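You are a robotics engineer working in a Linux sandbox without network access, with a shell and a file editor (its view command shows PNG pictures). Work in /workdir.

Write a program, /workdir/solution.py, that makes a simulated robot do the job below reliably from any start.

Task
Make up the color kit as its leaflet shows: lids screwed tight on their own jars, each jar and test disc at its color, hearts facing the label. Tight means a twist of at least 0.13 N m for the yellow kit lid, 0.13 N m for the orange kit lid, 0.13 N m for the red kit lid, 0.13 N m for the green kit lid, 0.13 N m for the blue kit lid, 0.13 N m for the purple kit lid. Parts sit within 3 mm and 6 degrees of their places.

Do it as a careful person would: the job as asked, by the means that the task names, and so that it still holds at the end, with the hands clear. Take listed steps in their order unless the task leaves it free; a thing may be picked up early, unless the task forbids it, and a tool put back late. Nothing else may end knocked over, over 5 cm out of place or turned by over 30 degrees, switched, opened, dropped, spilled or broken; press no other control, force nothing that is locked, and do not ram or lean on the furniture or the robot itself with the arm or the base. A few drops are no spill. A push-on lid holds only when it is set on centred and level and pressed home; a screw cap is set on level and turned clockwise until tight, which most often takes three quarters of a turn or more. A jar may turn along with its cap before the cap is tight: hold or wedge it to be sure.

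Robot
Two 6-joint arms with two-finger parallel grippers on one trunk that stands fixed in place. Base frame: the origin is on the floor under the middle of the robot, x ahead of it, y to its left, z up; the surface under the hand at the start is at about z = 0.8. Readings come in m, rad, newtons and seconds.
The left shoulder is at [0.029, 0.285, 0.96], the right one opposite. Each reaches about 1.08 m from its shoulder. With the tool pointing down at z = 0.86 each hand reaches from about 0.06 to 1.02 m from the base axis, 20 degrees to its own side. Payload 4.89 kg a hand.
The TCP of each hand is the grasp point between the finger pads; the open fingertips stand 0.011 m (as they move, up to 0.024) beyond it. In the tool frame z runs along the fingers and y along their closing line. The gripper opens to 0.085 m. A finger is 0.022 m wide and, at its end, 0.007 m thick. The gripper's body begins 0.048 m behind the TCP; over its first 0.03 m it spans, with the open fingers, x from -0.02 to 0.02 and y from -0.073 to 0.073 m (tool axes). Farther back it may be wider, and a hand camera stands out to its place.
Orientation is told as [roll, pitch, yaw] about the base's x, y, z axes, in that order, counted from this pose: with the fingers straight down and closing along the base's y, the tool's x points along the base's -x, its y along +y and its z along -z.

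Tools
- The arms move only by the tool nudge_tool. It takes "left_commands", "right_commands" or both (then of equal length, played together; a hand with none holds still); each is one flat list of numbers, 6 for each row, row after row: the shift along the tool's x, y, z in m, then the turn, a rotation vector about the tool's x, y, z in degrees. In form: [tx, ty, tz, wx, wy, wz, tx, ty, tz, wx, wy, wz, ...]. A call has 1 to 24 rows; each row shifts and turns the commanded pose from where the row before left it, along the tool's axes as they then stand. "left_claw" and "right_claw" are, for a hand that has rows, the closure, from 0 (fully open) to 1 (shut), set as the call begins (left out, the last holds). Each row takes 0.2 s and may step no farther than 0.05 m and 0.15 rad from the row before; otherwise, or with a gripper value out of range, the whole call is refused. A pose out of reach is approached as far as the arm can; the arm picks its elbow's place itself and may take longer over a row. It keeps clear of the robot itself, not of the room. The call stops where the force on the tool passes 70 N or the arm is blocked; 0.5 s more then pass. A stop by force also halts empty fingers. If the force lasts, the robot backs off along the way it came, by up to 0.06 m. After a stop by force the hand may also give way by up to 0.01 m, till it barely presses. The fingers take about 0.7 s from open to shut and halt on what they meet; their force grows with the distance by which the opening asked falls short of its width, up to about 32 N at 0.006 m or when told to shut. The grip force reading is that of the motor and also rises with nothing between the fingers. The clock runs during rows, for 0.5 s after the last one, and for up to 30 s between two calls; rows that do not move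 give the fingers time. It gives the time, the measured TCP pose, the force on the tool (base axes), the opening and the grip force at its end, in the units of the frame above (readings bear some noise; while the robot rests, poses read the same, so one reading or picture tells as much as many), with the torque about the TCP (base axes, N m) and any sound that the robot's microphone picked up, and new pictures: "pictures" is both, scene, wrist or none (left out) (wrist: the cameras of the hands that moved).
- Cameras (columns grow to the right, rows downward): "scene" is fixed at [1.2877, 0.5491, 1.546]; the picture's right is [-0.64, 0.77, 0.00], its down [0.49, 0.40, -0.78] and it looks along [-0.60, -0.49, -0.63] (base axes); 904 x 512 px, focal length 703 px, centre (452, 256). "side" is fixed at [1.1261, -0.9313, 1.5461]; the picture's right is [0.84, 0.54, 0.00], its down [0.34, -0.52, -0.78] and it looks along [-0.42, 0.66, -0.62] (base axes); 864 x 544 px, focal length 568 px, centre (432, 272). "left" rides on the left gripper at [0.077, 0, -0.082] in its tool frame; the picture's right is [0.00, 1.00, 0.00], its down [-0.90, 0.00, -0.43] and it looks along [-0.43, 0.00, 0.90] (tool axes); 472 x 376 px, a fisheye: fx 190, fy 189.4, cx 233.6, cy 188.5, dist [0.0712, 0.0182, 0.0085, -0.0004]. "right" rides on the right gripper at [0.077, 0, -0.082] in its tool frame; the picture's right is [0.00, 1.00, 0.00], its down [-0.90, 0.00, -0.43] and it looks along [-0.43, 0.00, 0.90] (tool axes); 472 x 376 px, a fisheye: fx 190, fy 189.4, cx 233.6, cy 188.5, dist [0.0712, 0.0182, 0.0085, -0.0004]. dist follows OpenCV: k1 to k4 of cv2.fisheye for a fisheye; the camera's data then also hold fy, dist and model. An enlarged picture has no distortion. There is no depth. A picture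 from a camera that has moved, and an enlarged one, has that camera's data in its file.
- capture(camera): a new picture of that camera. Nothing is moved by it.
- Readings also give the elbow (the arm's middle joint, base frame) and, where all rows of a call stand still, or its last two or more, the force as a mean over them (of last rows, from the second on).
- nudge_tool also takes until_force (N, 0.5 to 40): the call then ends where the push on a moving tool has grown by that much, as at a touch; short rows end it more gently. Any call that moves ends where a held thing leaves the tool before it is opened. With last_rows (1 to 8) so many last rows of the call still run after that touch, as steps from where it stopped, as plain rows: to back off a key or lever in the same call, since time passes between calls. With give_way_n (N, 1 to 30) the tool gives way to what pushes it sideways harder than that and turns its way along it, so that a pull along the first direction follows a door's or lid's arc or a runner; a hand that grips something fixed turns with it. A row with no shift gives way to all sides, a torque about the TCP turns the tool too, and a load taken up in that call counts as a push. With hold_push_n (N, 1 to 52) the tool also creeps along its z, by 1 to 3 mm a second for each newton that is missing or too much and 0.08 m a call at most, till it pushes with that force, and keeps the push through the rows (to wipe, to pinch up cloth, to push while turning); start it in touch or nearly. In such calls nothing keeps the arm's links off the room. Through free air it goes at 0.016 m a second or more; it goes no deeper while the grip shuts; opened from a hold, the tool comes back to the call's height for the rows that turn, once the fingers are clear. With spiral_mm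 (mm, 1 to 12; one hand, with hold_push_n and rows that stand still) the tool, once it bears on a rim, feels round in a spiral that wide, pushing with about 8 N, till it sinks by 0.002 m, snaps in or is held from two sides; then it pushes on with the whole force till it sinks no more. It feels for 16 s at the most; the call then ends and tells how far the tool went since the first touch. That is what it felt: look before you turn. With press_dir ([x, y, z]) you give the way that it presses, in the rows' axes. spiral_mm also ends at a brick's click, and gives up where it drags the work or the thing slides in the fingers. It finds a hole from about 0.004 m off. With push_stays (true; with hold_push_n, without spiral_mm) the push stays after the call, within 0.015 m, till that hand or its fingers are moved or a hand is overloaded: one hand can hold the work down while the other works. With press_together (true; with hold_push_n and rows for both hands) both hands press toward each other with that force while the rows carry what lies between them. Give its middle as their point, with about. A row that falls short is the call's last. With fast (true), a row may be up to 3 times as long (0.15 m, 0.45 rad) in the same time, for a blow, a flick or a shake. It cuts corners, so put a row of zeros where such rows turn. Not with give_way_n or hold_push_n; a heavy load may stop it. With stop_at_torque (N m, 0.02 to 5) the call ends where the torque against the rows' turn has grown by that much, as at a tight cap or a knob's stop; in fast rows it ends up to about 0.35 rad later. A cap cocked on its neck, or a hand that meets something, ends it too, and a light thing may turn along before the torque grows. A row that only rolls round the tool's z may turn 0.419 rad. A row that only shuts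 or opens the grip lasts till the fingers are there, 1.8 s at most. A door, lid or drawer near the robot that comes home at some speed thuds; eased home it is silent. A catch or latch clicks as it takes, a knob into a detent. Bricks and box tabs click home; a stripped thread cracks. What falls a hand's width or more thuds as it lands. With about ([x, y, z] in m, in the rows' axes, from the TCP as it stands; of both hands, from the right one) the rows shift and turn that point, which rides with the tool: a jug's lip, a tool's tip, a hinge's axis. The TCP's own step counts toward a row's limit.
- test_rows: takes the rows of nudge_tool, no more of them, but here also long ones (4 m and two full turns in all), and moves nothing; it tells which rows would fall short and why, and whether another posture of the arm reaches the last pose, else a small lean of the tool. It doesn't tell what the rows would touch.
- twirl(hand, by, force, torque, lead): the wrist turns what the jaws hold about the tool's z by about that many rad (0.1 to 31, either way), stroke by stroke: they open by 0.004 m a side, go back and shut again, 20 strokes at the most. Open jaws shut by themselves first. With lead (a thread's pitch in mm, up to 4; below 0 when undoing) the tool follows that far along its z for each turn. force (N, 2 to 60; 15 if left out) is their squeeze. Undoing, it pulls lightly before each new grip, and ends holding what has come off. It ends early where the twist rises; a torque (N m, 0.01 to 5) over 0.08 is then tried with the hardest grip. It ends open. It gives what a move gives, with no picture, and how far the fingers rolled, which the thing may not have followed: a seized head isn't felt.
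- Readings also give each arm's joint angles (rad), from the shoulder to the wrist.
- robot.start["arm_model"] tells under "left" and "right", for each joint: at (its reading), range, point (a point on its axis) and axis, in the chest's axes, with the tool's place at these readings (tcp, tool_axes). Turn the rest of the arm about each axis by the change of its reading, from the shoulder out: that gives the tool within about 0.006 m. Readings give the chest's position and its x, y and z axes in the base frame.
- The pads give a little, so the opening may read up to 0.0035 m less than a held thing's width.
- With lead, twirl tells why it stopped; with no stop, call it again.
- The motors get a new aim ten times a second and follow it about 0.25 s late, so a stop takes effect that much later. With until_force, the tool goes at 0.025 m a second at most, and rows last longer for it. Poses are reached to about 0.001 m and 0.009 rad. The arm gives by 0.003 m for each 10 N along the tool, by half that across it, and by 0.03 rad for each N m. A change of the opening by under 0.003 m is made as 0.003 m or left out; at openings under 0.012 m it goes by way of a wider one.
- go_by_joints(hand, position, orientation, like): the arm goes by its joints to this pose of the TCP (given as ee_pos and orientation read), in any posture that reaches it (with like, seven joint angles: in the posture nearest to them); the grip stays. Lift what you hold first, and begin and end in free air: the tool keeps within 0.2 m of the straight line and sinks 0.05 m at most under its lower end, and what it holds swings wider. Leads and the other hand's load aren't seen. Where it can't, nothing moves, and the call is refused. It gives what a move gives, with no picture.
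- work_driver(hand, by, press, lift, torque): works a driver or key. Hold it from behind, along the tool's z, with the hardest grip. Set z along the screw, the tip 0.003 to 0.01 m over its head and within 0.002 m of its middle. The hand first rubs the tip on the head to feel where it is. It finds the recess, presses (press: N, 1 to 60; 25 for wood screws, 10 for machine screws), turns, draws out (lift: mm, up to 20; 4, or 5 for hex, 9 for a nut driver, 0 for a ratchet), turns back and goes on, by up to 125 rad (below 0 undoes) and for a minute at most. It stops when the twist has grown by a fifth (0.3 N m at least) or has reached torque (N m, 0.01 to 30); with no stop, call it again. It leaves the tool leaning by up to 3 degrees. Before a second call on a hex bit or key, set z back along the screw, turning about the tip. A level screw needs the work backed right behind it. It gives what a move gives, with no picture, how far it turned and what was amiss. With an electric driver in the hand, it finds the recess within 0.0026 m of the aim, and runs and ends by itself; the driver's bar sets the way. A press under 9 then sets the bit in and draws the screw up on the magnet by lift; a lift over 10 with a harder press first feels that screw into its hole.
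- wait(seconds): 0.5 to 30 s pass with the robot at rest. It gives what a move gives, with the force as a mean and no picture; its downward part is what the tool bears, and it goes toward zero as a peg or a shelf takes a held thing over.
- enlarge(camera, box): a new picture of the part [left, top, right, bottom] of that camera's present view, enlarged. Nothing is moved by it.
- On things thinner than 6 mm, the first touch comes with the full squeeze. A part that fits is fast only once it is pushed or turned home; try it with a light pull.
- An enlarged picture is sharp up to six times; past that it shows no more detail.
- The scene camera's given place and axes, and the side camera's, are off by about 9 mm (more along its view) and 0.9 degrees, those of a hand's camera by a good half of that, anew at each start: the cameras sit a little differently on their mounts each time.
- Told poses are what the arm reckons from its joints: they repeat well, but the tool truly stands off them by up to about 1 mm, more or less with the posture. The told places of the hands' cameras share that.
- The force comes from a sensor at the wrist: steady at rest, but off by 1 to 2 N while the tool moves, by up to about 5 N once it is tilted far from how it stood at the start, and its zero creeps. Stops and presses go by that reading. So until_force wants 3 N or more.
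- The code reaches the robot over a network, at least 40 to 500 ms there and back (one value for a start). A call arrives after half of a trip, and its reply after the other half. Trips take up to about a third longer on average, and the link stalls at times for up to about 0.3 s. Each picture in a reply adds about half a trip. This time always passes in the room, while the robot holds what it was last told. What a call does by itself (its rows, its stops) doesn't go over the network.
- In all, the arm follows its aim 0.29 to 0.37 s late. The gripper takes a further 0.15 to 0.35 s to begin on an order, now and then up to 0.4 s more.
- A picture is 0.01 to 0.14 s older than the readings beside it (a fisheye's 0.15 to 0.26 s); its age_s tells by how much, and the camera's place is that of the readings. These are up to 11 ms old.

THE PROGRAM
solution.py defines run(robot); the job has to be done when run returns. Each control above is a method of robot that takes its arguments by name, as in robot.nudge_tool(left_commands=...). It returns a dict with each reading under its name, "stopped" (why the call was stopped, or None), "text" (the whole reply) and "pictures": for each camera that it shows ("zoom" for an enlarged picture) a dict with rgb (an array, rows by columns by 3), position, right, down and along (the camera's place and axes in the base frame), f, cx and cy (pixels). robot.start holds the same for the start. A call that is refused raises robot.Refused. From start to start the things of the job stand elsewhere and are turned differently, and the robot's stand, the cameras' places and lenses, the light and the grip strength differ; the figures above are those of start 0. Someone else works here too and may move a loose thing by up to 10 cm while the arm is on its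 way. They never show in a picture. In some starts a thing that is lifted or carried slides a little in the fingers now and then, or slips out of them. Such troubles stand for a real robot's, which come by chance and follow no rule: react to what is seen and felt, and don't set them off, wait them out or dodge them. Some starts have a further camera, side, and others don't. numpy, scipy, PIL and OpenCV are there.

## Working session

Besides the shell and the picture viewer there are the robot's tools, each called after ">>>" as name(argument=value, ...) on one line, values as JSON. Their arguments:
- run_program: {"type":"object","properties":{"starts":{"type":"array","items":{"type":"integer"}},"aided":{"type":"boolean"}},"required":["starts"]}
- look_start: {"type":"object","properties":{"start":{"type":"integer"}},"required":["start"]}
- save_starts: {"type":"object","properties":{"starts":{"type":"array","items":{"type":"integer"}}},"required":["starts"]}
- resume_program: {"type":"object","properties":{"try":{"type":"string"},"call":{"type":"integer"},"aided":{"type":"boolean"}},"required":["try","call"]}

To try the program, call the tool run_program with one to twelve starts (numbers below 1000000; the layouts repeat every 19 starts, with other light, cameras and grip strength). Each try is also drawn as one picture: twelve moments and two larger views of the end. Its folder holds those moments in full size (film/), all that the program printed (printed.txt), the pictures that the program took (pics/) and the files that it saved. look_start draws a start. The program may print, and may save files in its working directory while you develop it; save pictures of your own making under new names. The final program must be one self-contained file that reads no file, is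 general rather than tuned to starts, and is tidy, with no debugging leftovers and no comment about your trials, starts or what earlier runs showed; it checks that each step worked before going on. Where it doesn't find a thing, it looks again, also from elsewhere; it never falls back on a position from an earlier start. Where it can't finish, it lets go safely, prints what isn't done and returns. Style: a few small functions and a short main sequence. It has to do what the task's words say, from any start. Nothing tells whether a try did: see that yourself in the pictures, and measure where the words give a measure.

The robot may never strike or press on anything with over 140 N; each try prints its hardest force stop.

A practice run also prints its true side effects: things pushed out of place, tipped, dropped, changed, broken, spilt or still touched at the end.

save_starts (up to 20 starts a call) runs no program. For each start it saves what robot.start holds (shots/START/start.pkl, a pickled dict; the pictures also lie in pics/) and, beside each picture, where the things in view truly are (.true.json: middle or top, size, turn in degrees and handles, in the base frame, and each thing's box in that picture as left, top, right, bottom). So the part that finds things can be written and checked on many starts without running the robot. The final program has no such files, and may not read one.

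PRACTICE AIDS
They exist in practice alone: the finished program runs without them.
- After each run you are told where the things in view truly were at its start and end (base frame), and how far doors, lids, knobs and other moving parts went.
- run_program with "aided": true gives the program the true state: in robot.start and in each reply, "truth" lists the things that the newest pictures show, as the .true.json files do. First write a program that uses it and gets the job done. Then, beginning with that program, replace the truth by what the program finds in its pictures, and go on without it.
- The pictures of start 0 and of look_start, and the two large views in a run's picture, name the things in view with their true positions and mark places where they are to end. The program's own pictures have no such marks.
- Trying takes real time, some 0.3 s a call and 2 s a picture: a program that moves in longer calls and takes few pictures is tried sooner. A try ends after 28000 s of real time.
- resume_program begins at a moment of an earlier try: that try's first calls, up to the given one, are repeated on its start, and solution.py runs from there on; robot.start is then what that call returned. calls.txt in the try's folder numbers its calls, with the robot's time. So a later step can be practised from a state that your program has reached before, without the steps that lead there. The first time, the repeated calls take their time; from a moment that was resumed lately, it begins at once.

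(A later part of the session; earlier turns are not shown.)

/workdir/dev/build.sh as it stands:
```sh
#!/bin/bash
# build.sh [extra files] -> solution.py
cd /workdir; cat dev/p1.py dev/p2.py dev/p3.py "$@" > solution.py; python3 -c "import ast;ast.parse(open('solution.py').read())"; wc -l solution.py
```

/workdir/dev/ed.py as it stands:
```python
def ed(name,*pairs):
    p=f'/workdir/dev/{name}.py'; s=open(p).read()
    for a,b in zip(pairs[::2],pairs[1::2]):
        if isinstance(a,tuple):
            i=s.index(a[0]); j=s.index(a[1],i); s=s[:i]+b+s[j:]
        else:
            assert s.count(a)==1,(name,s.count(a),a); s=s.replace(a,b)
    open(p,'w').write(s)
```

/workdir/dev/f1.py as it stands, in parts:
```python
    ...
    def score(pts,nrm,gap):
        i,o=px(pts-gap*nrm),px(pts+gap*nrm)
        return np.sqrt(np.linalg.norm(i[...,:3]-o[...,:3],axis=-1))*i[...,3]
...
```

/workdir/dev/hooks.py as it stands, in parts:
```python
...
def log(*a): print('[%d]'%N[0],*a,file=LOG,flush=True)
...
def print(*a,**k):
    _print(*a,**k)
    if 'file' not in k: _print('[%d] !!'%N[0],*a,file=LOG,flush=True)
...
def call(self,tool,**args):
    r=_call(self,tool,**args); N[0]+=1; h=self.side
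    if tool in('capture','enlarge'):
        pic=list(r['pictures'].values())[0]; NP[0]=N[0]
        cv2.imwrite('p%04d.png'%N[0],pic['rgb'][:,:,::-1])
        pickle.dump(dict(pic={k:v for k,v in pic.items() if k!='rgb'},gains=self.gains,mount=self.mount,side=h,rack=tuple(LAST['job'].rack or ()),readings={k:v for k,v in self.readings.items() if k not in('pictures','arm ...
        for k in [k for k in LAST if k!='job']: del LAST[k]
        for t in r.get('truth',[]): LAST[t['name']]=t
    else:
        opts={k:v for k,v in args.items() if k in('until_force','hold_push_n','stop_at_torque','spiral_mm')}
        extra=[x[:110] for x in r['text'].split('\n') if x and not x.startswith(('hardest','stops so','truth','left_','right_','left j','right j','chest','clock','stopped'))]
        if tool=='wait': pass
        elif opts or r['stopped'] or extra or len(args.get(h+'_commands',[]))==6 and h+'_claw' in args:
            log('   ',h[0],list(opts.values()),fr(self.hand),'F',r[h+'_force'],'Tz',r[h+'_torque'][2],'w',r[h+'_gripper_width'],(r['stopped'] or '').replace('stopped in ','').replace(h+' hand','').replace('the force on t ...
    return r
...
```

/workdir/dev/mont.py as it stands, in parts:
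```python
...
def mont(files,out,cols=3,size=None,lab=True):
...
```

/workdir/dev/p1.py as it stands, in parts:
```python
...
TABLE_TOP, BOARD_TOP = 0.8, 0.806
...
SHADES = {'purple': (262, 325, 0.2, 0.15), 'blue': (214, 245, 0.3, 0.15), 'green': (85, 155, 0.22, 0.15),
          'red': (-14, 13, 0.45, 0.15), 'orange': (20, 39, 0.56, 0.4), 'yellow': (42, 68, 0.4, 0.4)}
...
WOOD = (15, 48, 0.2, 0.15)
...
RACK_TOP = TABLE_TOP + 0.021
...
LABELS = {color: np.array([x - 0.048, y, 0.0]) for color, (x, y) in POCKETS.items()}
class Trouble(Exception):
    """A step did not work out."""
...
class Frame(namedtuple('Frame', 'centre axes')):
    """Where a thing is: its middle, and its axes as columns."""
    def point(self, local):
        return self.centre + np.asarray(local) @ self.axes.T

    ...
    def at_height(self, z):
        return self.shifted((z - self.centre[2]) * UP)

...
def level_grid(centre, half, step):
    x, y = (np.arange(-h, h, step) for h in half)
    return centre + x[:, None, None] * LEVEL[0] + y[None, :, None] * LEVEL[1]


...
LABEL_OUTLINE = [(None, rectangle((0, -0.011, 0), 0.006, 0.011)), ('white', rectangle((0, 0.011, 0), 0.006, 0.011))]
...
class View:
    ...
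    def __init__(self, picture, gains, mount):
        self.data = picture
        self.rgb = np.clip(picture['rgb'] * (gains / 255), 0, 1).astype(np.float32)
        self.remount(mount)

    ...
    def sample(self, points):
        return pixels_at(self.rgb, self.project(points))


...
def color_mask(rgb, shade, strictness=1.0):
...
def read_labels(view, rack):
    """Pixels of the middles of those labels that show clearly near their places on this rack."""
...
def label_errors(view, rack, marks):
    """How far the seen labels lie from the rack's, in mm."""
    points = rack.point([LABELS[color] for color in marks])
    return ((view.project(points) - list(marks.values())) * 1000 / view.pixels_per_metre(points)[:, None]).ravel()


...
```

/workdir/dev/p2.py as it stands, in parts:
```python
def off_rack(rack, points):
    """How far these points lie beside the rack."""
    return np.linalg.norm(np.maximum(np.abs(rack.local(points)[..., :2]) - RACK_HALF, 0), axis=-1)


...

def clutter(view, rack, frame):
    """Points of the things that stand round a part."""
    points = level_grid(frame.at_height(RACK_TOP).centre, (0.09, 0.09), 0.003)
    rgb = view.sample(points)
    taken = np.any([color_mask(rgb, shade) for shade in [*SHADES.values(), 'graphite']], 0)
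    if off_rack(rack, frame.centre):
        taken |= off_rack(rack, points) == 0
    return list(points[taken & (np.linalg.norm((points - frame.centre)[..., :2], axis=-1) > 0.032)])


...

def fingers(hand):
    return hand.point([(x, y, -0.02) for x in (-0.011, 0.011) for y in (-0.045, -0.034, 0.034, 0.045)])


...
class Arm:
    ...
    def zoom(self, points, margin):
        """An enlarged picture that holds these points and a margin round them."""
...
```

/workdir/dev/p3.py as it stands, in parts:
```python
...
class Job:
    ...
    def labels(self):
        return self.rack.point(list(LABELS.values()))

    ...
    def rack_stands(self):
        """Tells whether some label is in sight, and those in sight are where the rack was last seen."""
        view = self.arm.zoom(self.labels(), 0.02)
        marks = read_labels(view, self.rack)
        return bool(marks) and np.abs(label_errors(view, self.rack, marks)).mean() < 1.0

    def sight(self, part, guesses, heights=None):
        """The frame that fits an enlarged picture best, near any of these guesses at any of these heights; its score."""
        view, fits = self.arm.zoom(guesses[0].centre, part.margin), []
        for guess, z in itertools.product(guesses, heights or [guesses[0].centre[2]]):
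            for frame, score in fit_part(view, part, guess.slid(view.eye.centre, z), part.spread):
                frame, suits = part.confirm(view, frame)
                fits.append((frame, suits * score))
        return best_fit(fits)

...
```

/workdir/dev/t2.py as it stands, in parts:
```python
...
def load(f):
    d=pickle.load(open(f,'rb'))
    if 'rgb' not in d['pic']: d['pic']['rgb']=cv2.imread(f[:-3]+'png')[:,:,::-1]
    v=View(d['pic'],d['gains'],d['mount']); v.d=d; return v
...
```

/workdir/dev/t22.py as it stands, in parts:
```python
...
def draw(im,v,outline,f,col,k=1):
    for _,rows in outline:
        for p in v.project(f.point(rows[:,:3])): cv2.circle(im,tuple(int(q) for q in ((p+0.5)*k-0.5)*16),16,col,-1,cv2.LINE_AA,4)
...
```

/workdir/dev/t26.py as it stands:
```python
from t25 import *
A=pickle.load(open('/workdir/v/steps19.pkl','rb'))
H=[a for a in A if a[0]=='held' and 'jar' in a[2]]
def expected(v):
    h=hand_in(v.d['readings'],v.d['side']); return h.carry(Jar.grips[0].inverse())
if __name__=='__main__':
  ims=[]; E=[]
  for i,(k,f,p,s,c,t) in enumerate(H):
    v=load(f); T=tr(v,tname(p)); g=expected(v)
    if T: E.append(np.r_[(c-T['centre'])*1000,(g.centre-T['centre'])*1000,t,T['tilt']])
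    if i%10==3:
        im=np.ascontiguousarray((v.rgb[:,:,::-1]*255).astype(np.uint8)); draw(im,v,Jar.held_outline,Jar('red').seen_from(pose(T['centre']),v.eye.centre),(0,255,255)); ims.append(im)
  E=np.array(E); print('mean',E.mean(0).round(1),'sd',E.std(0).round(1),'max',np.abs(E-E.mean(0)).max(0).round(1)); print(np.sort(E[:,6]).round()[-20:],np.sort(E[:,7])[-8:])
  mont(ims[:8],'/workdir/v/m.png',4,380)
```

```bash
cd /workdir; grep -n "rack \|seated\|==" runs/021_start50/log.txt | cut -c1-110 | head -30; cd dev; cat > t50.py <<'E'
from t26 import *
ims=[]
for f in '021_start50/p0104','021_start48/p0151','021_start48/p0381':
    v=load(R+f+'.pkl'); rack=Frame(*v.d['rack']); m=read_labels(v,rack); print(f,rack.centre.round(4),{k:label_errors(v,rack,{k:x}).round(1) for k,x in m.items()})
    im=np.ascontiguousarray((v.rgb[:,:,::-1]*255).astype(np.uint8))
    for c,p in LABELS.items(): draw(im,v,LABEL_OUTLINE,Frame(rack.point(p),rack.axes),(255,255,0))
    ims.append(im)
mont(ims,'/workdir/v/m.png',3,520)
import re
C=collections.Counter()
for f in glob.glob(R+'020_*/log.txt'):
    for l in open(f):
        m=re.match(r'\[(\d+)\] == (\w+) (\w+)',l)
        if m: k=m[3]
        if 'rack_stands' in l: C[k,l.split()[-1]]+=1
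print(sorted(C.items()))
E
python3 t50.py; grep -h "left the tool" ../runs/019_*/log.txt ../runs/020_*/log.txt | cut -c1-130
```

```text
4:[36]   rack [677.7, 100.3, 821.0] y-0.0 t0.0 None
5:[36] == purple jar clock 51.7 real 87
16:[56]   rack [677.6, 100.2, 821.0] y0.0 t0.0 None
18:[58]   seated purple jar True [-1.1  0.1  0.3]
19:[58] == green jar clock 83.1 real 153
31:[80]   rack [677.9, 100.9, 821.0] y0.0 t0.0 None
33:[82]   seated green jar True [-1.1  0.6 -0.2]
34:[82] == purple lid clock 116.9 real 220
47:[112]   rack [678.0, 95.8, 821.0] y-1.1 t0.0 None
49:[114]   seated purple lid True [2.7 0.2 0.9]
65:[136]   rack [679.0, 95.5, 821.0] y-0.9 t0.0 None
67:[138]   seated purple lid True [ 1.1 -0.  -1.8]
68:[138] == purple disc clock 225.0 real 551
75:[155]   rack [678.8, 95.1, 821.0] y-0.9 t0.0 None
79:[161]   rack [678.9, 95.5, 821.0] y-0.9 t0.0 None
81:[163]   seated purple disc True [ 1.7 -1.5 -0.1]
82:[163] == green bottle clock 264.6 real 639
85:[178]   rack [678.7, 95.5, 821.0] y-1.0 t0.0 None
92:[191]   rack [678.7, 95.6, 821.0] y-1.1 t0.0 None
97:[198]   rack [678.7, 96.5, 821.0] y-0.5 t0.0 None
99:[200]   seated green bottle True [ 0.1 -0.4  1.1]
100:[200] == graphite block clock 332.2 real 772
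104:[213]   rack [678.6, 96.4, 821.0] y-0.6 t0.0 None
110:[225]   rack [678.2, 96.2, 821.0] y-0.7 t0.0 None
114:[231]   rack [678.6, 96.6, 821.0] y-0.6 t0.0 None
116:[233]   seated graphite block True [0.5 0.1 0.8]
117:[236]   rack [678.8, 96.2, 821.0] y-0.6 t0.0 None
119:[238]   seated purple lid True [ 1.1 -0.8 -2.3]
120:[240]   rack [678.8, 96.6, 821.0] y-0.7 t0.0 None
122:[242]   seated purple disc True [ 1.9 -1.5 -0.1]
021_start50/p0104 [0.6779 0.1009 0.821 ] {'blue': array([0.9, 0.2]), 'green': array([0.9, 0.2]), 'orange': array([0.9, 0.1]), 'yellow': array([0.9, 0.2])}
021_start48/p0151 [0.5725 0.0542 0.821 ] {}
021_start48/p0381 [0.5724 0.0548 0.821 ] {}
[(('block', 'False'), 14), (('block', 'True'), 1), (('bottle', 'False'), 13), (('bottle', 'True'), 2), (('disc', 'False'), 35), (('disc', 'True'), 64), (('jar', 'True'), 75), (('lid', 'False'), 2), (('lid', 'True'), 69)]
[218]     l [] [560.9, 23.1, 906.9] y169.7 t0.4 F [-0.3, -0.4, -0.6] Tz 0.02 w 0.0221 row 2 (): the held thing left the tool;  
[225]     l [40, 0.2] [564.5, 23.2, 868.4] y28.7 t0.5 F [-0.2, -0.3, 2.6] Tz 0.04 w 0.0235 row 8 (): the held thing left the tool;
[280]     l [] [561.7, 79.3, 906.3] y174.8 t0.4 F [0.4, -0.9, -1.5] Tz 0.01 w 0.024 row 2 (): the held thing left the tool;  
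[326]     l [] [561.1, 133.3, 905.2] y-179.6 t0.3 F [0.4, -0.9, -1.5] Tz 0.03 w 0.024 row 2 (): the held thing left the tool;  
[512]     l [] [646.0, 130.1, 906.3] y-177.5 t0.2 F [-0.4, -0.5, -0.8] Tz 0.01 w 0.024 row 2 (): the held thing left the tool;  
[216]     l [] [554.6, -60.7, 906.1] y163.1 t0.3 F [-0.2, -0.4, 0.3] Tz -0.01 w 0.0248 row 2 (): the held thing left the tool;  
[320]     l [] [561.5, 45.6, 906.7] y171.8 t0.2 F [-0.5, -0.4, 0.5] Tz -0.02 w 0.0232 row 2 (): the held thing left the tool;  
[448]     l [] [642.9, -14.6, 905.8] y170.3 t0.2 F [0.0, -0.4, 0.0] Tz -0.01 w 0.0235 row 2 (): the held thing left the tool;  
[496]     l [] [647.9, 39.2, 906.2] y174.6 t0.1 F [-0.7, -0.4, 0.2] Tz 0.01 w 0.0243 row 2 (): the held thing left the tool;  
[241]     l [] [521.4, -24.8, 906.8] y163.5 t0.5 F [0.0, -0.1, 1.2] Tz -0.01 w 0.0252 row 2 (): the held thing left the tool;  
[494]     l [] [605.6, 82.5, 906.3] y177.0 t0.6 F [0.1, 0.2, 0.7] Tz 0.0 w 0.0228 row 2 (): the held thing left the tool;  
[501]     l [40, 0.2] [608.8, 79.2, 867.7] y-79.3 t0.7 F [0.3, 0.4, 2.2] Tz 0.01 w 0.0244 row 14 (): the held thing left the tool;
[228]     l [] [591.3, -34.2, 897.6] y166.6 t0.2 F [-0.3, 0.7, -0.4] Tz -0.01 w 0.0236 row 2 (): the held thing left the tool;  
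[286]     l [] [648.2, -39.6, 904.9] y168.9 t0.3 F [0.4, 1.1, -1.0] Tz 0.01 w 0.0236 row 2 (): the held thing left the tool;  
[333]     l [] [705.1, -46.5, 903.7] y170.6 t0.2 F [-0.6, 1.1, -1.3] Tz 0.02 w 0.024 row 2 (): the held thing left the tool;  
[397]     r [] [586.4, -118.4, 877.6] y-21.4 t0.5 F [0.0, 0.2, 0.5] Tz -0.03 w 0.024 row 1 (): the held thing left the tool;  
[496]     l [] [699.4, -135.1, 902.2] y164.5 t0.6 F [-0.1, 0.1, -1.1] Tz 0.03 w 0.0236 row 2 (): the held thing left the tool;  
[228]     l [] [659.4, -28.3, 905.5] y169.8 t0.4 F [0.0, -0.8, -0.2] Tz 0.0 w 0.0238 row 2 (): the held thing left the tool;  
[286]     l [] [666.0, 27.5, 903.4] y174.4 t0.1 F [0.5, -0.7, -0.3] Tz 0.0 w 0.0246 row 2 (): the held thing left the tool;  
[388]     r [] [743.9, -34.4, 904.4] y-141.1 t0.4 F [0.2, -0.1, -0.4] Tz 0.0 w 0.0238 row 2 (): the held thing left the tool;  
[478]     l [40, 0.2] [749.3, 18.9, 867.9] y135.2 t0.6 F [-1.3, 1.2, 3.2] Tz -0.01 w 0.0246 row 2 (): the held thing left the tool
[215]     l [] [551.5, -78.3, 904.9] y161.4 t0.3 F [0.0, 0.1, -0.4] Tz 0.01 w 0.024 row 2 (): the held thing left the tool;  
[272]     l [] [553.5, -25.2, 904.8] y165.5 t0.3 F [-0.2, 0.2, 0.1] Tz -0.01 w 0.0227 row 2 (): the held thing left the tool;  
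[319]     l [] [554.3, 29.6, 905.9] y170.0 t0.3 F [-0.8, 0.1, 0.1] Tz -0.02 w 0.0248 row 2 (): the held thing left the tool;  
[388]     r [] [636.7, -83.3, 909.3] y-179.9 t0.7 F [0.6, 0.7, -0.2] Tz -0.02 w 0.024 row 2 (): the held thing left the tool;  
[221]     l [] [598.4, -77.5, 905.6] y163.6 t0.3 F [0.0, 0.3, -0.5] Tz -0.01 w 0.0237 row 2 (): the held thing left the tool;  
[277]     l [] [600.0, -21.2, 905.9] y168.3 t0.5 F [0.0, 0.2, -0.5] Tz -0.02 w 0.024 row 2 (): the held thing left the tool;  
[323]     l [] [601.3, 35.5, 906.7] y172.5 t0.2 F [-0.3, 0.0, -0.6] Tz -0.01 w 0.024 row 2 (): the held thing left the tool;  
[327]     l [] [656.6, 126.7, 905.6] y-177.5 t0.6 F [-0.5, 0.6, 0.1] Tz -0.02 w 0.0223 row 2 (): the held thing left the tool;  
[470]     l [] [742.3, 176.9, 904.3] y-171.5 t0.2 F [0.2, 0.2, 0.4] Tz -0.03 w 0.0238 row 2 (): the held thing left the tool;  
[170]     l [] [637.6, 180.4, 862.4] y60.1 t0.7 F [-0.4, 0.3, 0.0] Tz -0.02 w 0.0 row 2 (): the held thing left the tool;  
[346]     l [] [603.4, 31.3, 905.1] y172.9 t0.1 F [-0.7, 0.6, -0.2] Tz -0.02 w 0.024 row 2 (): the held thing left the tool;  
[403]     r [] [679.3, -83.7, 905.5] y-143.6 t0.3 F [0.1, -0.2, -0.7] Tz -0.04 w 0.0245 row 2 (): the held thing left the tool;  
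[458]     l [] [682.4, -28.1, 904.3] y170.9 t0.3 F [-0.5, 0.1, 0.1] Tz -0.03 w 0.0255 row 2 (): the held thing left the tool;  
[608]     l [] [707.6, -264.3, 867.2] y84.3 t34.9 F [-0.1, -0.1, 0.7] Tz -0.02 w 0.0 row 2 (): the held thing left the tool;  
[406]     l [] [634.5, -32.4, 905.2] y168.4 t0.2 F [-0.2, 0.1, -0.1] Tz 0.01 w 0.0209 row 2 (): the held thing left the tool;  
[462]     l [] [636.3, 23.9, 905.9] y173.0 t0.4 F [-0.3, 0.1, -0.4] Tz 0.0 w 0.0245 row 2 (): the held thing left the tool;  
[218]     l [] [503.9, -28.7, 906.5] y162.8 t0.3 F [0.2, 0.1, -0.3] Tz -0.01 w 0.0236 row 2 (): the held thing left the tool;  
[320]     l [] [505.7, 81.1, 906.7] y172.6 t0.0 F [0.8, 0.5, -0.4] Tz 0.0 w 0.0248 row 2 (): the held thing left the tool;  
[427]     l [] [588.0, 23.0, 906.2] y170.7 t0.3 F [0.7, 0.1, 0.1] Tz -0.01 w 0.024 row 2 (): the held thing left the tool;  
[474]     l [] [589.7, 77.8, 905.1] y175.8 t0.3 F [0.7, -0.1, 0.1] Tz 0.0 w 0.024 row 2 (): the held thing left the tool;  
[217]     l [] [476.0, 24.1, 906.7] y165.1 t0.1 F [-0.6, 0.2, -0.6] Tz 0.0 w 0.0244 row 2 (): the held thing left the tool;  
[325]     l [] [471.1, 135.3, 906.7] y177.2 t0.2 F [-0.7, 0.4, -0.7] Tz -0.01 w 0.024 row 2 (): the held thing left the tool;  
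[396]     l [] [555.6, 28.8, 904.9] y169.8 t0.1 F [-0.4, 0.1, -0.7] Tz -0.01 w 0.0188 row 2 (): the held thing left the tool;  
[411]     l [] [557.2, 28.1, 889.6] y132.1 t0.2 F [-0.3, 0.2, -0.7] Tz -0.01 w 0.0244 row 2 (): the held thing left the tool;  
[449]     l [] [553.9, 83.2, 906.2] y175.2 t0.3 F [-0.5, 0.5, -0.8] Tz -0.01 w 0.0236 row 2 (): the held thing left the tool;  
[499]     l [] [553.3, 139.0, 906.3] y-179.4 t0.2 F [-0.9, 0.2, -0.6] Tz -0.01 w 0.024 row 2 (): the held thing left the tool;  
[383]     l [] [686.7, 18.3, 913.4] y136.3 t0.3 F [-0.6, 0.1, -0.5] Tz 0.01 w 0.0252 row 2 (): the held thing left the tool;  
[427]     l [] [688.2, 73.7, 906.0] y178.7 t0.2 F [-0.6, 0.4, -0.6] Tz -0.04 w 0.024 row 2 (): the held thing left the tool;  
[476]     l [] [689.4, 129.0, 904.9] y-176.3 t0.3 F [-0.9, 0.4, -0.7] Tz -0.02 w 0.0228 row 2 (): the held thing left the tool;  
[233]     l [] [604.8, -50.8, 904.8] y166.2 t0.4 F [-0.5, 0.4, -1.6] Tz -0.02 w 0.0244 row 2 (): the held thing left the tool;  
[293]     l [] [607.9, 4.4, 906.1] y169.9 t0.2 F [0.3, 0.3, 0.0] Tz -0.03 w 0.024 row 2 (): the held thing left the tool;  
[339]     l [] [610.0, 58.7, 905.4] y175.1 t0.5 F [0.2, -0.2, -0.2] Tz -0.03 w 0.0244 row 2 (): the held thing left the tool;  
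[394]     r [] [687.8, -56.4, 904.8] y-141.3 t0.3 F [0.2, -0.1, -0.9] Tz -0.03 w 0.0248 row 2 (): the held thing left the tool;  
[401]     r [40, 0.2] [689.8, -55.2, 869.1] y168.8 t0.2 F [-3.1, -1.0, 5.2] Tz -0.04 w 0.0149 row 3 (): the held thing left the to
[460]     l [] [691.4, 1.1, 904.3] y173.1 t0.2 F [-0.1, -0.1, 0.1] Tz -0.04 w 0.024 row 2 (): the held thing left the tool;  
[475]     l [] [691.9, 0.7, 914.6] y135.2 t0.3 F [0.4, 0.0, 0.2] Tz -0.01 w 0.0248 row 2 (): the held thing left the tool;  
[273]     l [] [501.9, -28.4, 906.1] y162.7 t0.2 F [-0.6, 0.3, 0.1] Tz -0.02 w 0.0239 row 2 (): the held thing left the tool;  
[319]     l [] [503.0, 28.1, 906.5] y167.3 t0.0 F [-0.5, 0.0, 0.1] Tz -0.01 w 0.0239 row 2 (): the held thing left the tool;  
[438]     l [] [586.7, -27.9, 905.5] y166.8 t0.3 F [-0.4, -0.1, 0.6] Tz -0.01 w 0.0236 row 2 (): the held thing left the tool;  
[571]     l [] [605.8, -265.9, 870.7] y85.9 t34.8 F [-0.3, -1.9, -0.8] Tz -0.01 w 0.0 row 2 (): the held thing left the tool;  
[227]     l [] [545.8, 27.2, 905.9] y169.2 t0.1 F [0.4, -0.8, 0.3] Tz 0.01 w 0.0236 row 2 (): the held thing left the tool;  
[382]     l [] [631.4, 24.5, 905.9] y172.7 t0.5 F [0.2, -0.8, 0.6] Tz 0.02 w 0.0244 row 2 (): the held thing left the tool;  
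[390]     l [] [632.3, 23.6, 912.1] y-78.8 t0.4 F [-0.1, -1.3, 0.3] Tz 0.01 w 0.0236 row 2 (): the held thing left the tool;  
[485]     l [] [633.2, 133.8, 906.0] y-177.5 t0.3 F [-0.1, -1.0, 0.4] Tz 0.02 w 0.024 row 2 (): the held thing left the tool;  
[49]     l [] [534.2, -31.3, 897.4] y-0.7 t0.3 F [-0.3, 0.1, 0.3] Tz -0.02 w 0.0072 row 7 (): the held thing left the tool;  
[222]     l [] [469.9, -282.3, 852.4] y-15.3 t13.7 F [-0.4, -0.4, -0.2] Tz 0.0 w 0.0 row 2 (): the held thing left the tool;  
[249]     l [] [516.8, -62.8, 908.4] y-6.9 t0.6 F [-0.9, -0.2, -0.6] Tz -0.01 w 0.0 row 2 (): the held thing left the tool;  
[267]     l [] [515.7, -59.8, 904.8] y160.4 t0.2 F [-0.5, -0.1, -0.6] Tz -0.01 w 0.0241 row 2 (): the held thing left the tool;  
[485]     l [] [605.0, -23.2, 905.2] y168.2 t0.3 F [-0.3, 0.3, -0.3] Tz 0.02 w 0.0252 row 2 (): the held thing left the tool;  
[566]     l [] [609.1, -250.2, 870.5] y88.1 t34.9 F [-0.4, 0.9, -0.7] Tz 0.03 w 0.0 row 2 (): the held thing left the tool;  
[211]     l [] [496.3, 52.8, 906.9] y169.3 t0.4 F [0.8, -0.3, -0.1] Tz -0.02 w 0.0232 row 2 (): the held thing left the tool;  
[312]     l [] [608.7, 59.5, 905.5] y175.0 t0.4 F [0.3, 0.2, -0.4] Tz 0.0 w 0.0228 row 2 (): the held thing left the tool;  
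[422]     l [] [560.6, -30.3, 907.1] y165.8 t0.2 F [-0.2, -0.6, 0.2] Tz -0.04 w 0.024 row 2 (): the held thing left the tool;  
[219]     l [] [647.5, -61.5, 905.5] y167.0 t0.1 F [-0.3, -0.1, 0.1] Tz -0.01 w 0.0239 row 2 (): the held thing left the tool;  
[276]     l [] [649.3, -5.8, 904.9] y171.0 t0.0 F [-0.6, -0.4, -0.3] Tz -0.01 w 0.0239 row 2 (): the held thing left the tool;  
[438]     l [] [733.3, -8.5, 902.8] y173.9 t0.3 F [-0.6, -0.1, -0.9] Tz -0.01 w 0.0236 row 2 (): the held thing left the tool;  
[485]     l [] [735.9, 45.7, 903.7] y178.2 t0.4 F [-0.1, 0.2, -1.3] Tz 0.0 w 0.0243 row 2 (): the held thing left the tool;  
[559]     l [] [701.0, -209.3, 870.6] y87.9 t35.0 F [0.3, 0.5, -0.9] Tz 0.0 w 0.0 row 2 (): the held thing left the tool;  
[1021]     l [] [620.8, -53.1, 872.0] y88.6 t27.1 F [-1.2, -0.3, -1.3] Tz 0.08 w 0.0 row 2 (): the held thing left the tool;  
[122]     l [4] [635.7, -62.8, 880.5] y-1.3 t0.3 F [0.4, -0.3, 0.2] Tz 0.04 w 0.0192 row 5 (): the held thing left the tool;  
[218]     l [] [553.5, -62.8, 905.5] y163.1 t0.4 F [0.1, -0.2, -0.4] Tz 0.03 w 0.024 row 2 (): the held thing left the tool;  
[291]     l [] [558.9, -9.8, 903.0] y126.5 t0.5 F [0.5, -0.9, 0.0] Tz 0.02 w 0.024 row 2 (): the held thing left the tool;  
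[323]     l [] [559.1, 45.8, 904.4] y171.7 t0.5 F [0.1, 0.7, 0.0] Tz 0.04 w 0.024 row 2 (): the held thing left the tool;  
[377]     r [] [637.2, -69.7, 906.3] y-140.9 t0.1 F [0.0, -0.3, -0.2] Tz -0.01 w 0.024 row 2 (): the held thing left the tool;  
[385]     r [] [640.0, -69.4, 911.8] y-27.3 t0.9 F [-0.1, -0.2, 0.1] Tz 0.0 w 0.0243 row 2 (): the held thing left the tool;  
[436]     l [] [639.9, -13.2, 904.3] y170.4 t0.4 F [1.0, -0.8, -0.2] Tz 0.05 w 0.0243 row 2 (): the held thing left the tool;  
[279]     l [] [588.6, -29.4, 906.2] y166.9 t0.3 F [0.0, -0.5, 0.1] Tz -0.01 w 0.024 row 2 (): the held thing left the tool;  
[336]     l [] [645.8, -36.6, 905.6] y169.2 t0.2 F [0.3, -0.2, 0.2] Tz -0.01 w 0.024 row 2 (): the held thing left the tool;  
[440]     r [] [588.2, -112.6, 907.3] y-142.8 t0.4 F [-0.6, 0.1, 0.3] Tz -0.01 w 0.024 row 2 (): the held thing left the tool;  
[543]     l [] [700.4, -126.1, 904.6] y165.1 t0.3 F [0.1, -0.5, 0.3] Tz 0.02 w 0.0231 row 2 (): the held thing left the tool;  
[550]     l [40, 0.2] [701.9, -127.1, 869.0] y123.1 t0.6 F [-0.6, 1.7, 4.7] Tz -0.01 w 0.024 row 2 (): the held thing left the too
[315]     l [] [545.3, 137.1, 905.8] y-179.7 t0.1 F [0.6, 0.1, -0.3] Tz 0.0 w 0.0244 row 2 (): the held thing left the tool;  
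[367]     l [] [627.8, 25.2, 905.0] y173.0 t0.4 F [0.5, 0.3, -0.1] Tz 0.0 w 0.0237 row 2 (): the held thing left the tool;  
[424]     l [] [628.2, 80.8, 905.7] y177.2 t0.4 F [0.3, -0.1, -0.1] Tz 0.0 w 0.0237 row 2 (): the held thing left the tool;  
[556]     l [4] [516.9, 150.8, 865.9] y89.1 t34.9 F [1.6, 0.1, -0.8] Tz -0.08 w 0.0 row 11 (): the held thing left the tool; 
[302]     l [] [654.3, 128.4, 905.0] y-177.5 t0.3 F [-0.6, -0.2, -0.6] Tz 0.02 w 0.0241 row 2 (): the held thing left the tool;  
[458]     l [] [738.1, 127.0, 904.6] y-175.3 t0.3 F [-0.9, -0.3, -0.3] Tz 0.0 w 0.0241 row 2 (): the held thing left the tool;  
[689]     l [] [704.4, -157.2, 869.9] y85.5 t34.6 F [-0.4, -0.1, -2.1] Tz -0.04 w 0.0 row 2 (): the held thing left the tool;  
[76]     l [4] [603.0, -21.1, 876.8] y-0.3 t0.7 F [-0.1, 0.0, 0.6] Tz 0.01 w 0.0 row 7 (): the held thing left the tool;  
[224]     l [] [601.9, -76.8, 905.0] y164.1 t0.0 F [-0.3, 0.0, -0.7] Tz -0.01 w 0.0236 row 2 (): the held thing left the tool;  
[282]     l [] [603.4, -21.3, 904.6] y167.7 t0.3 F [-0.2, 0.4, -0.5] Tz -0.01 w 0.0236 row 2 (): the held thing left the tool;  
[331]     l [] [606.0, 32.6, 905.2] y172.4 t0.3 F [0.1, -0.2, -0.9] Tz 0.0 w 0.0244 row 2 (): the held thing left the tool;  
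[387]     r [] [686.4, -85.4, 904.1] y-143.3 t0.1 F [-0.3, 0.7, -1.4] Tz -0.01 w 0.0236 row 2 (): the held thing left the tool;  
[445]     l [] [689.5, -26.7, 903.9] y171.2 t0.2 F [0.4, 0.6, -0.6] Tz 0.0 w 0.0244 row 2 (): the held thing left the tool;  
[491]     l [] [692.0, 26.8, 904.7] y175.1 t0.3 F [0.0, 0.4, -0.5] Tz 0.0 w 0.0244 row 2 (): the held thing left the tool;  
```

View /workdir/v/m.png

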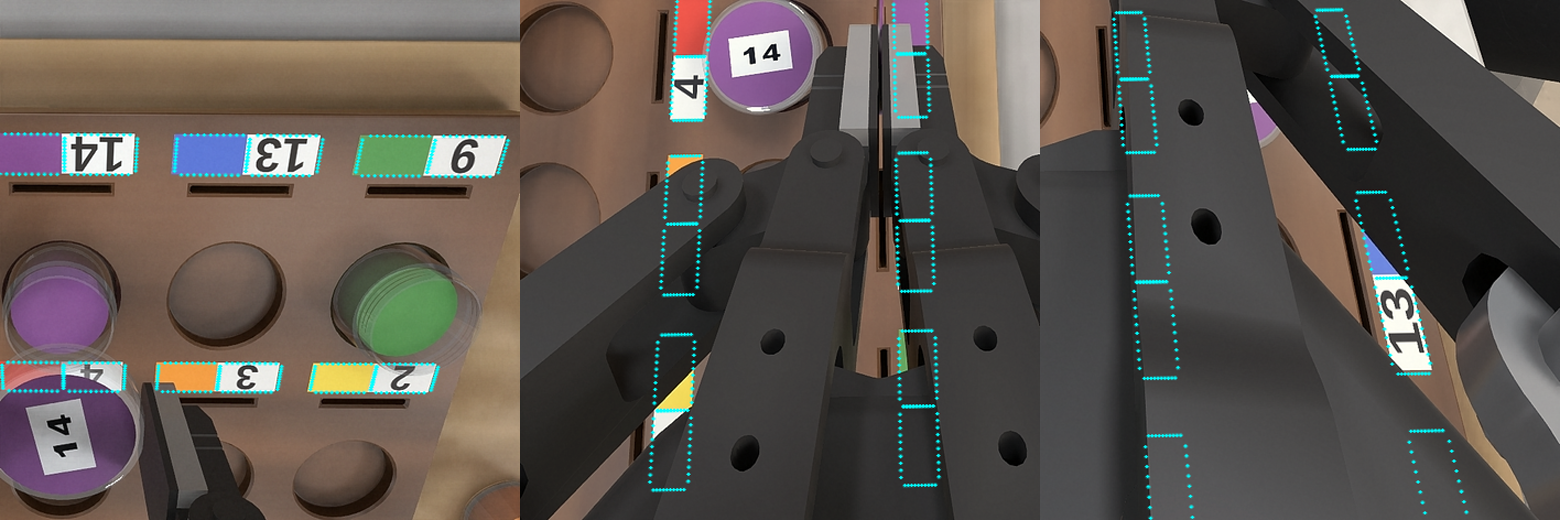

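```bash
cd /workdir/dev; python3 - <<'E'
from ed import ed
ed('p2',('def clutter(','def fingers('),
'''def colored(rgb):
    return np.any([color_mask(rgb, shade) for shade in [*SHADES.values(), 'graphite']], 0)


def clutter(view, rack, frame):
    """Points of the things that stand round a part."""
    points = level_grid(frame.at_height(RACK_TOP).centre, (0.09, 0.09), 0.003)
    taken = colored(view.sample(points))
    if off_rack(rack, frame.centre):
        taken |= off_rack(rack, points) == 0
    return list(points[taken & (np.linalg.norm((points - frame.centre)[..., :2], axis=-1) > 0.032)])


def free_spot(view, rack):
    """The point of the board, left of the rack, that lies farthest from all that is not bare wood."""
    points = level_grid(rack.at_height(BOARD_TOP).centre + (0, 0.25, 0), (0.16, 0.16), 0.002)
    rgb = view.sample(points)
    bare = color_mask(rgb, WOOD) & ~colored(rgb) & (off_rack(rack, points) > 0)
    room = cv2.distanceTransform(np.pad(cv2.medianBlur(bare.astype(np.uint8), 5), 1), cv2.DIST_L2, 3)[1:-1, 1:-1]
    if room.max() < 20:
        raise Trouble('no room on the board')
    return points[np.unravel_index(room.argmax(), room.shape)]


''')
ed('p3','self.arm.zoom(self.labels(), 0.02)','self.arm.zoom(self.labels(), 0.04)','''"""The frame that fits an enlarged picture best, near any of these guesses at any of these heights; its score."""''','''"""The frame near these guesses, at any of these heights, that fits an enlarged picture best; its score."""''')
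ed('hooks',"        if tool=='wait': pass\n","        if tool=='wait' or 'left the tool' in (r['stopped'] or '') and not opts and 0.0185<r[h+'_gripper_width']<0.026: pass\n")
E
cat > t51.py <<'E'
from t26 import *
for run in [r.split('/')[-1] for r in sorted(glob.glob(R+'020_*'))]:
    fs=sorted(glob.glob(R+run+'/p0*.pkl'))
    c=[f for f in fs if (lambda d:'dist' in d['pic'] and d['side']=='left' and d['rack'] and d['readings']['left_ee_pos'][1]-d['rack'][0][1]>0.2)(pickle.load(open(f,'rb')))]
    w=load(c[-1]); r=Frame(*w.d['rack'])
    points = level_grid(r.at_height(BOARD_TOP).centre + (0, 0.25, 0), (0.16, 0.16), 0.002); rgb=w.sample(points)
    out=[]
    for bare in color_mask(rgb, WOOD) & (off_rack(r, points) > 0), color_mask(rgb, WOOD) & ~colored(rgb) & (off_rack(r, points) > 0):
        out.append(cv2.distanceTransform(np.pad(cv2.medianBlur(bare.astype(np.uint8), 5), 1), cv2.DIST_L2, 3).max().round())
    print(run,c[-1][-9:],out,end='; ')
E
python3 t51.py | sed 's/np.float32//g'; cd ..; dev/build.sh dev/hooks.py
```

```text
020_start19 p0501.pkl [(50.0), (50.0)]; 020_start20 p0533.pkl [(50.0), (50.0)]; 020_start25 p0510.pkl [(51.0), (51.0)]; 020_start29 p0718.pkl [(51.0), (51.0)]; 020_start32 p0675.pkl [(50.0), (50.0)]; 020_start33 p0997.pkl [(51.0), (51.0)]; 020_start37 p0886.pkl [(51.0), (51.0)]; 020_start41 p0596.pkl [(51.0), (51.0)]; 020_start45 p0575.pkl [(51.0), (51.0)]; 020_start48 p0992.pkl [(51.0), (51.0)]; 020_start50 p0912.pkl [(51.0), (51.0)]; 020_start53 p0515.pkl [(51.0), (51.0)]; 1192 solution.py
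```

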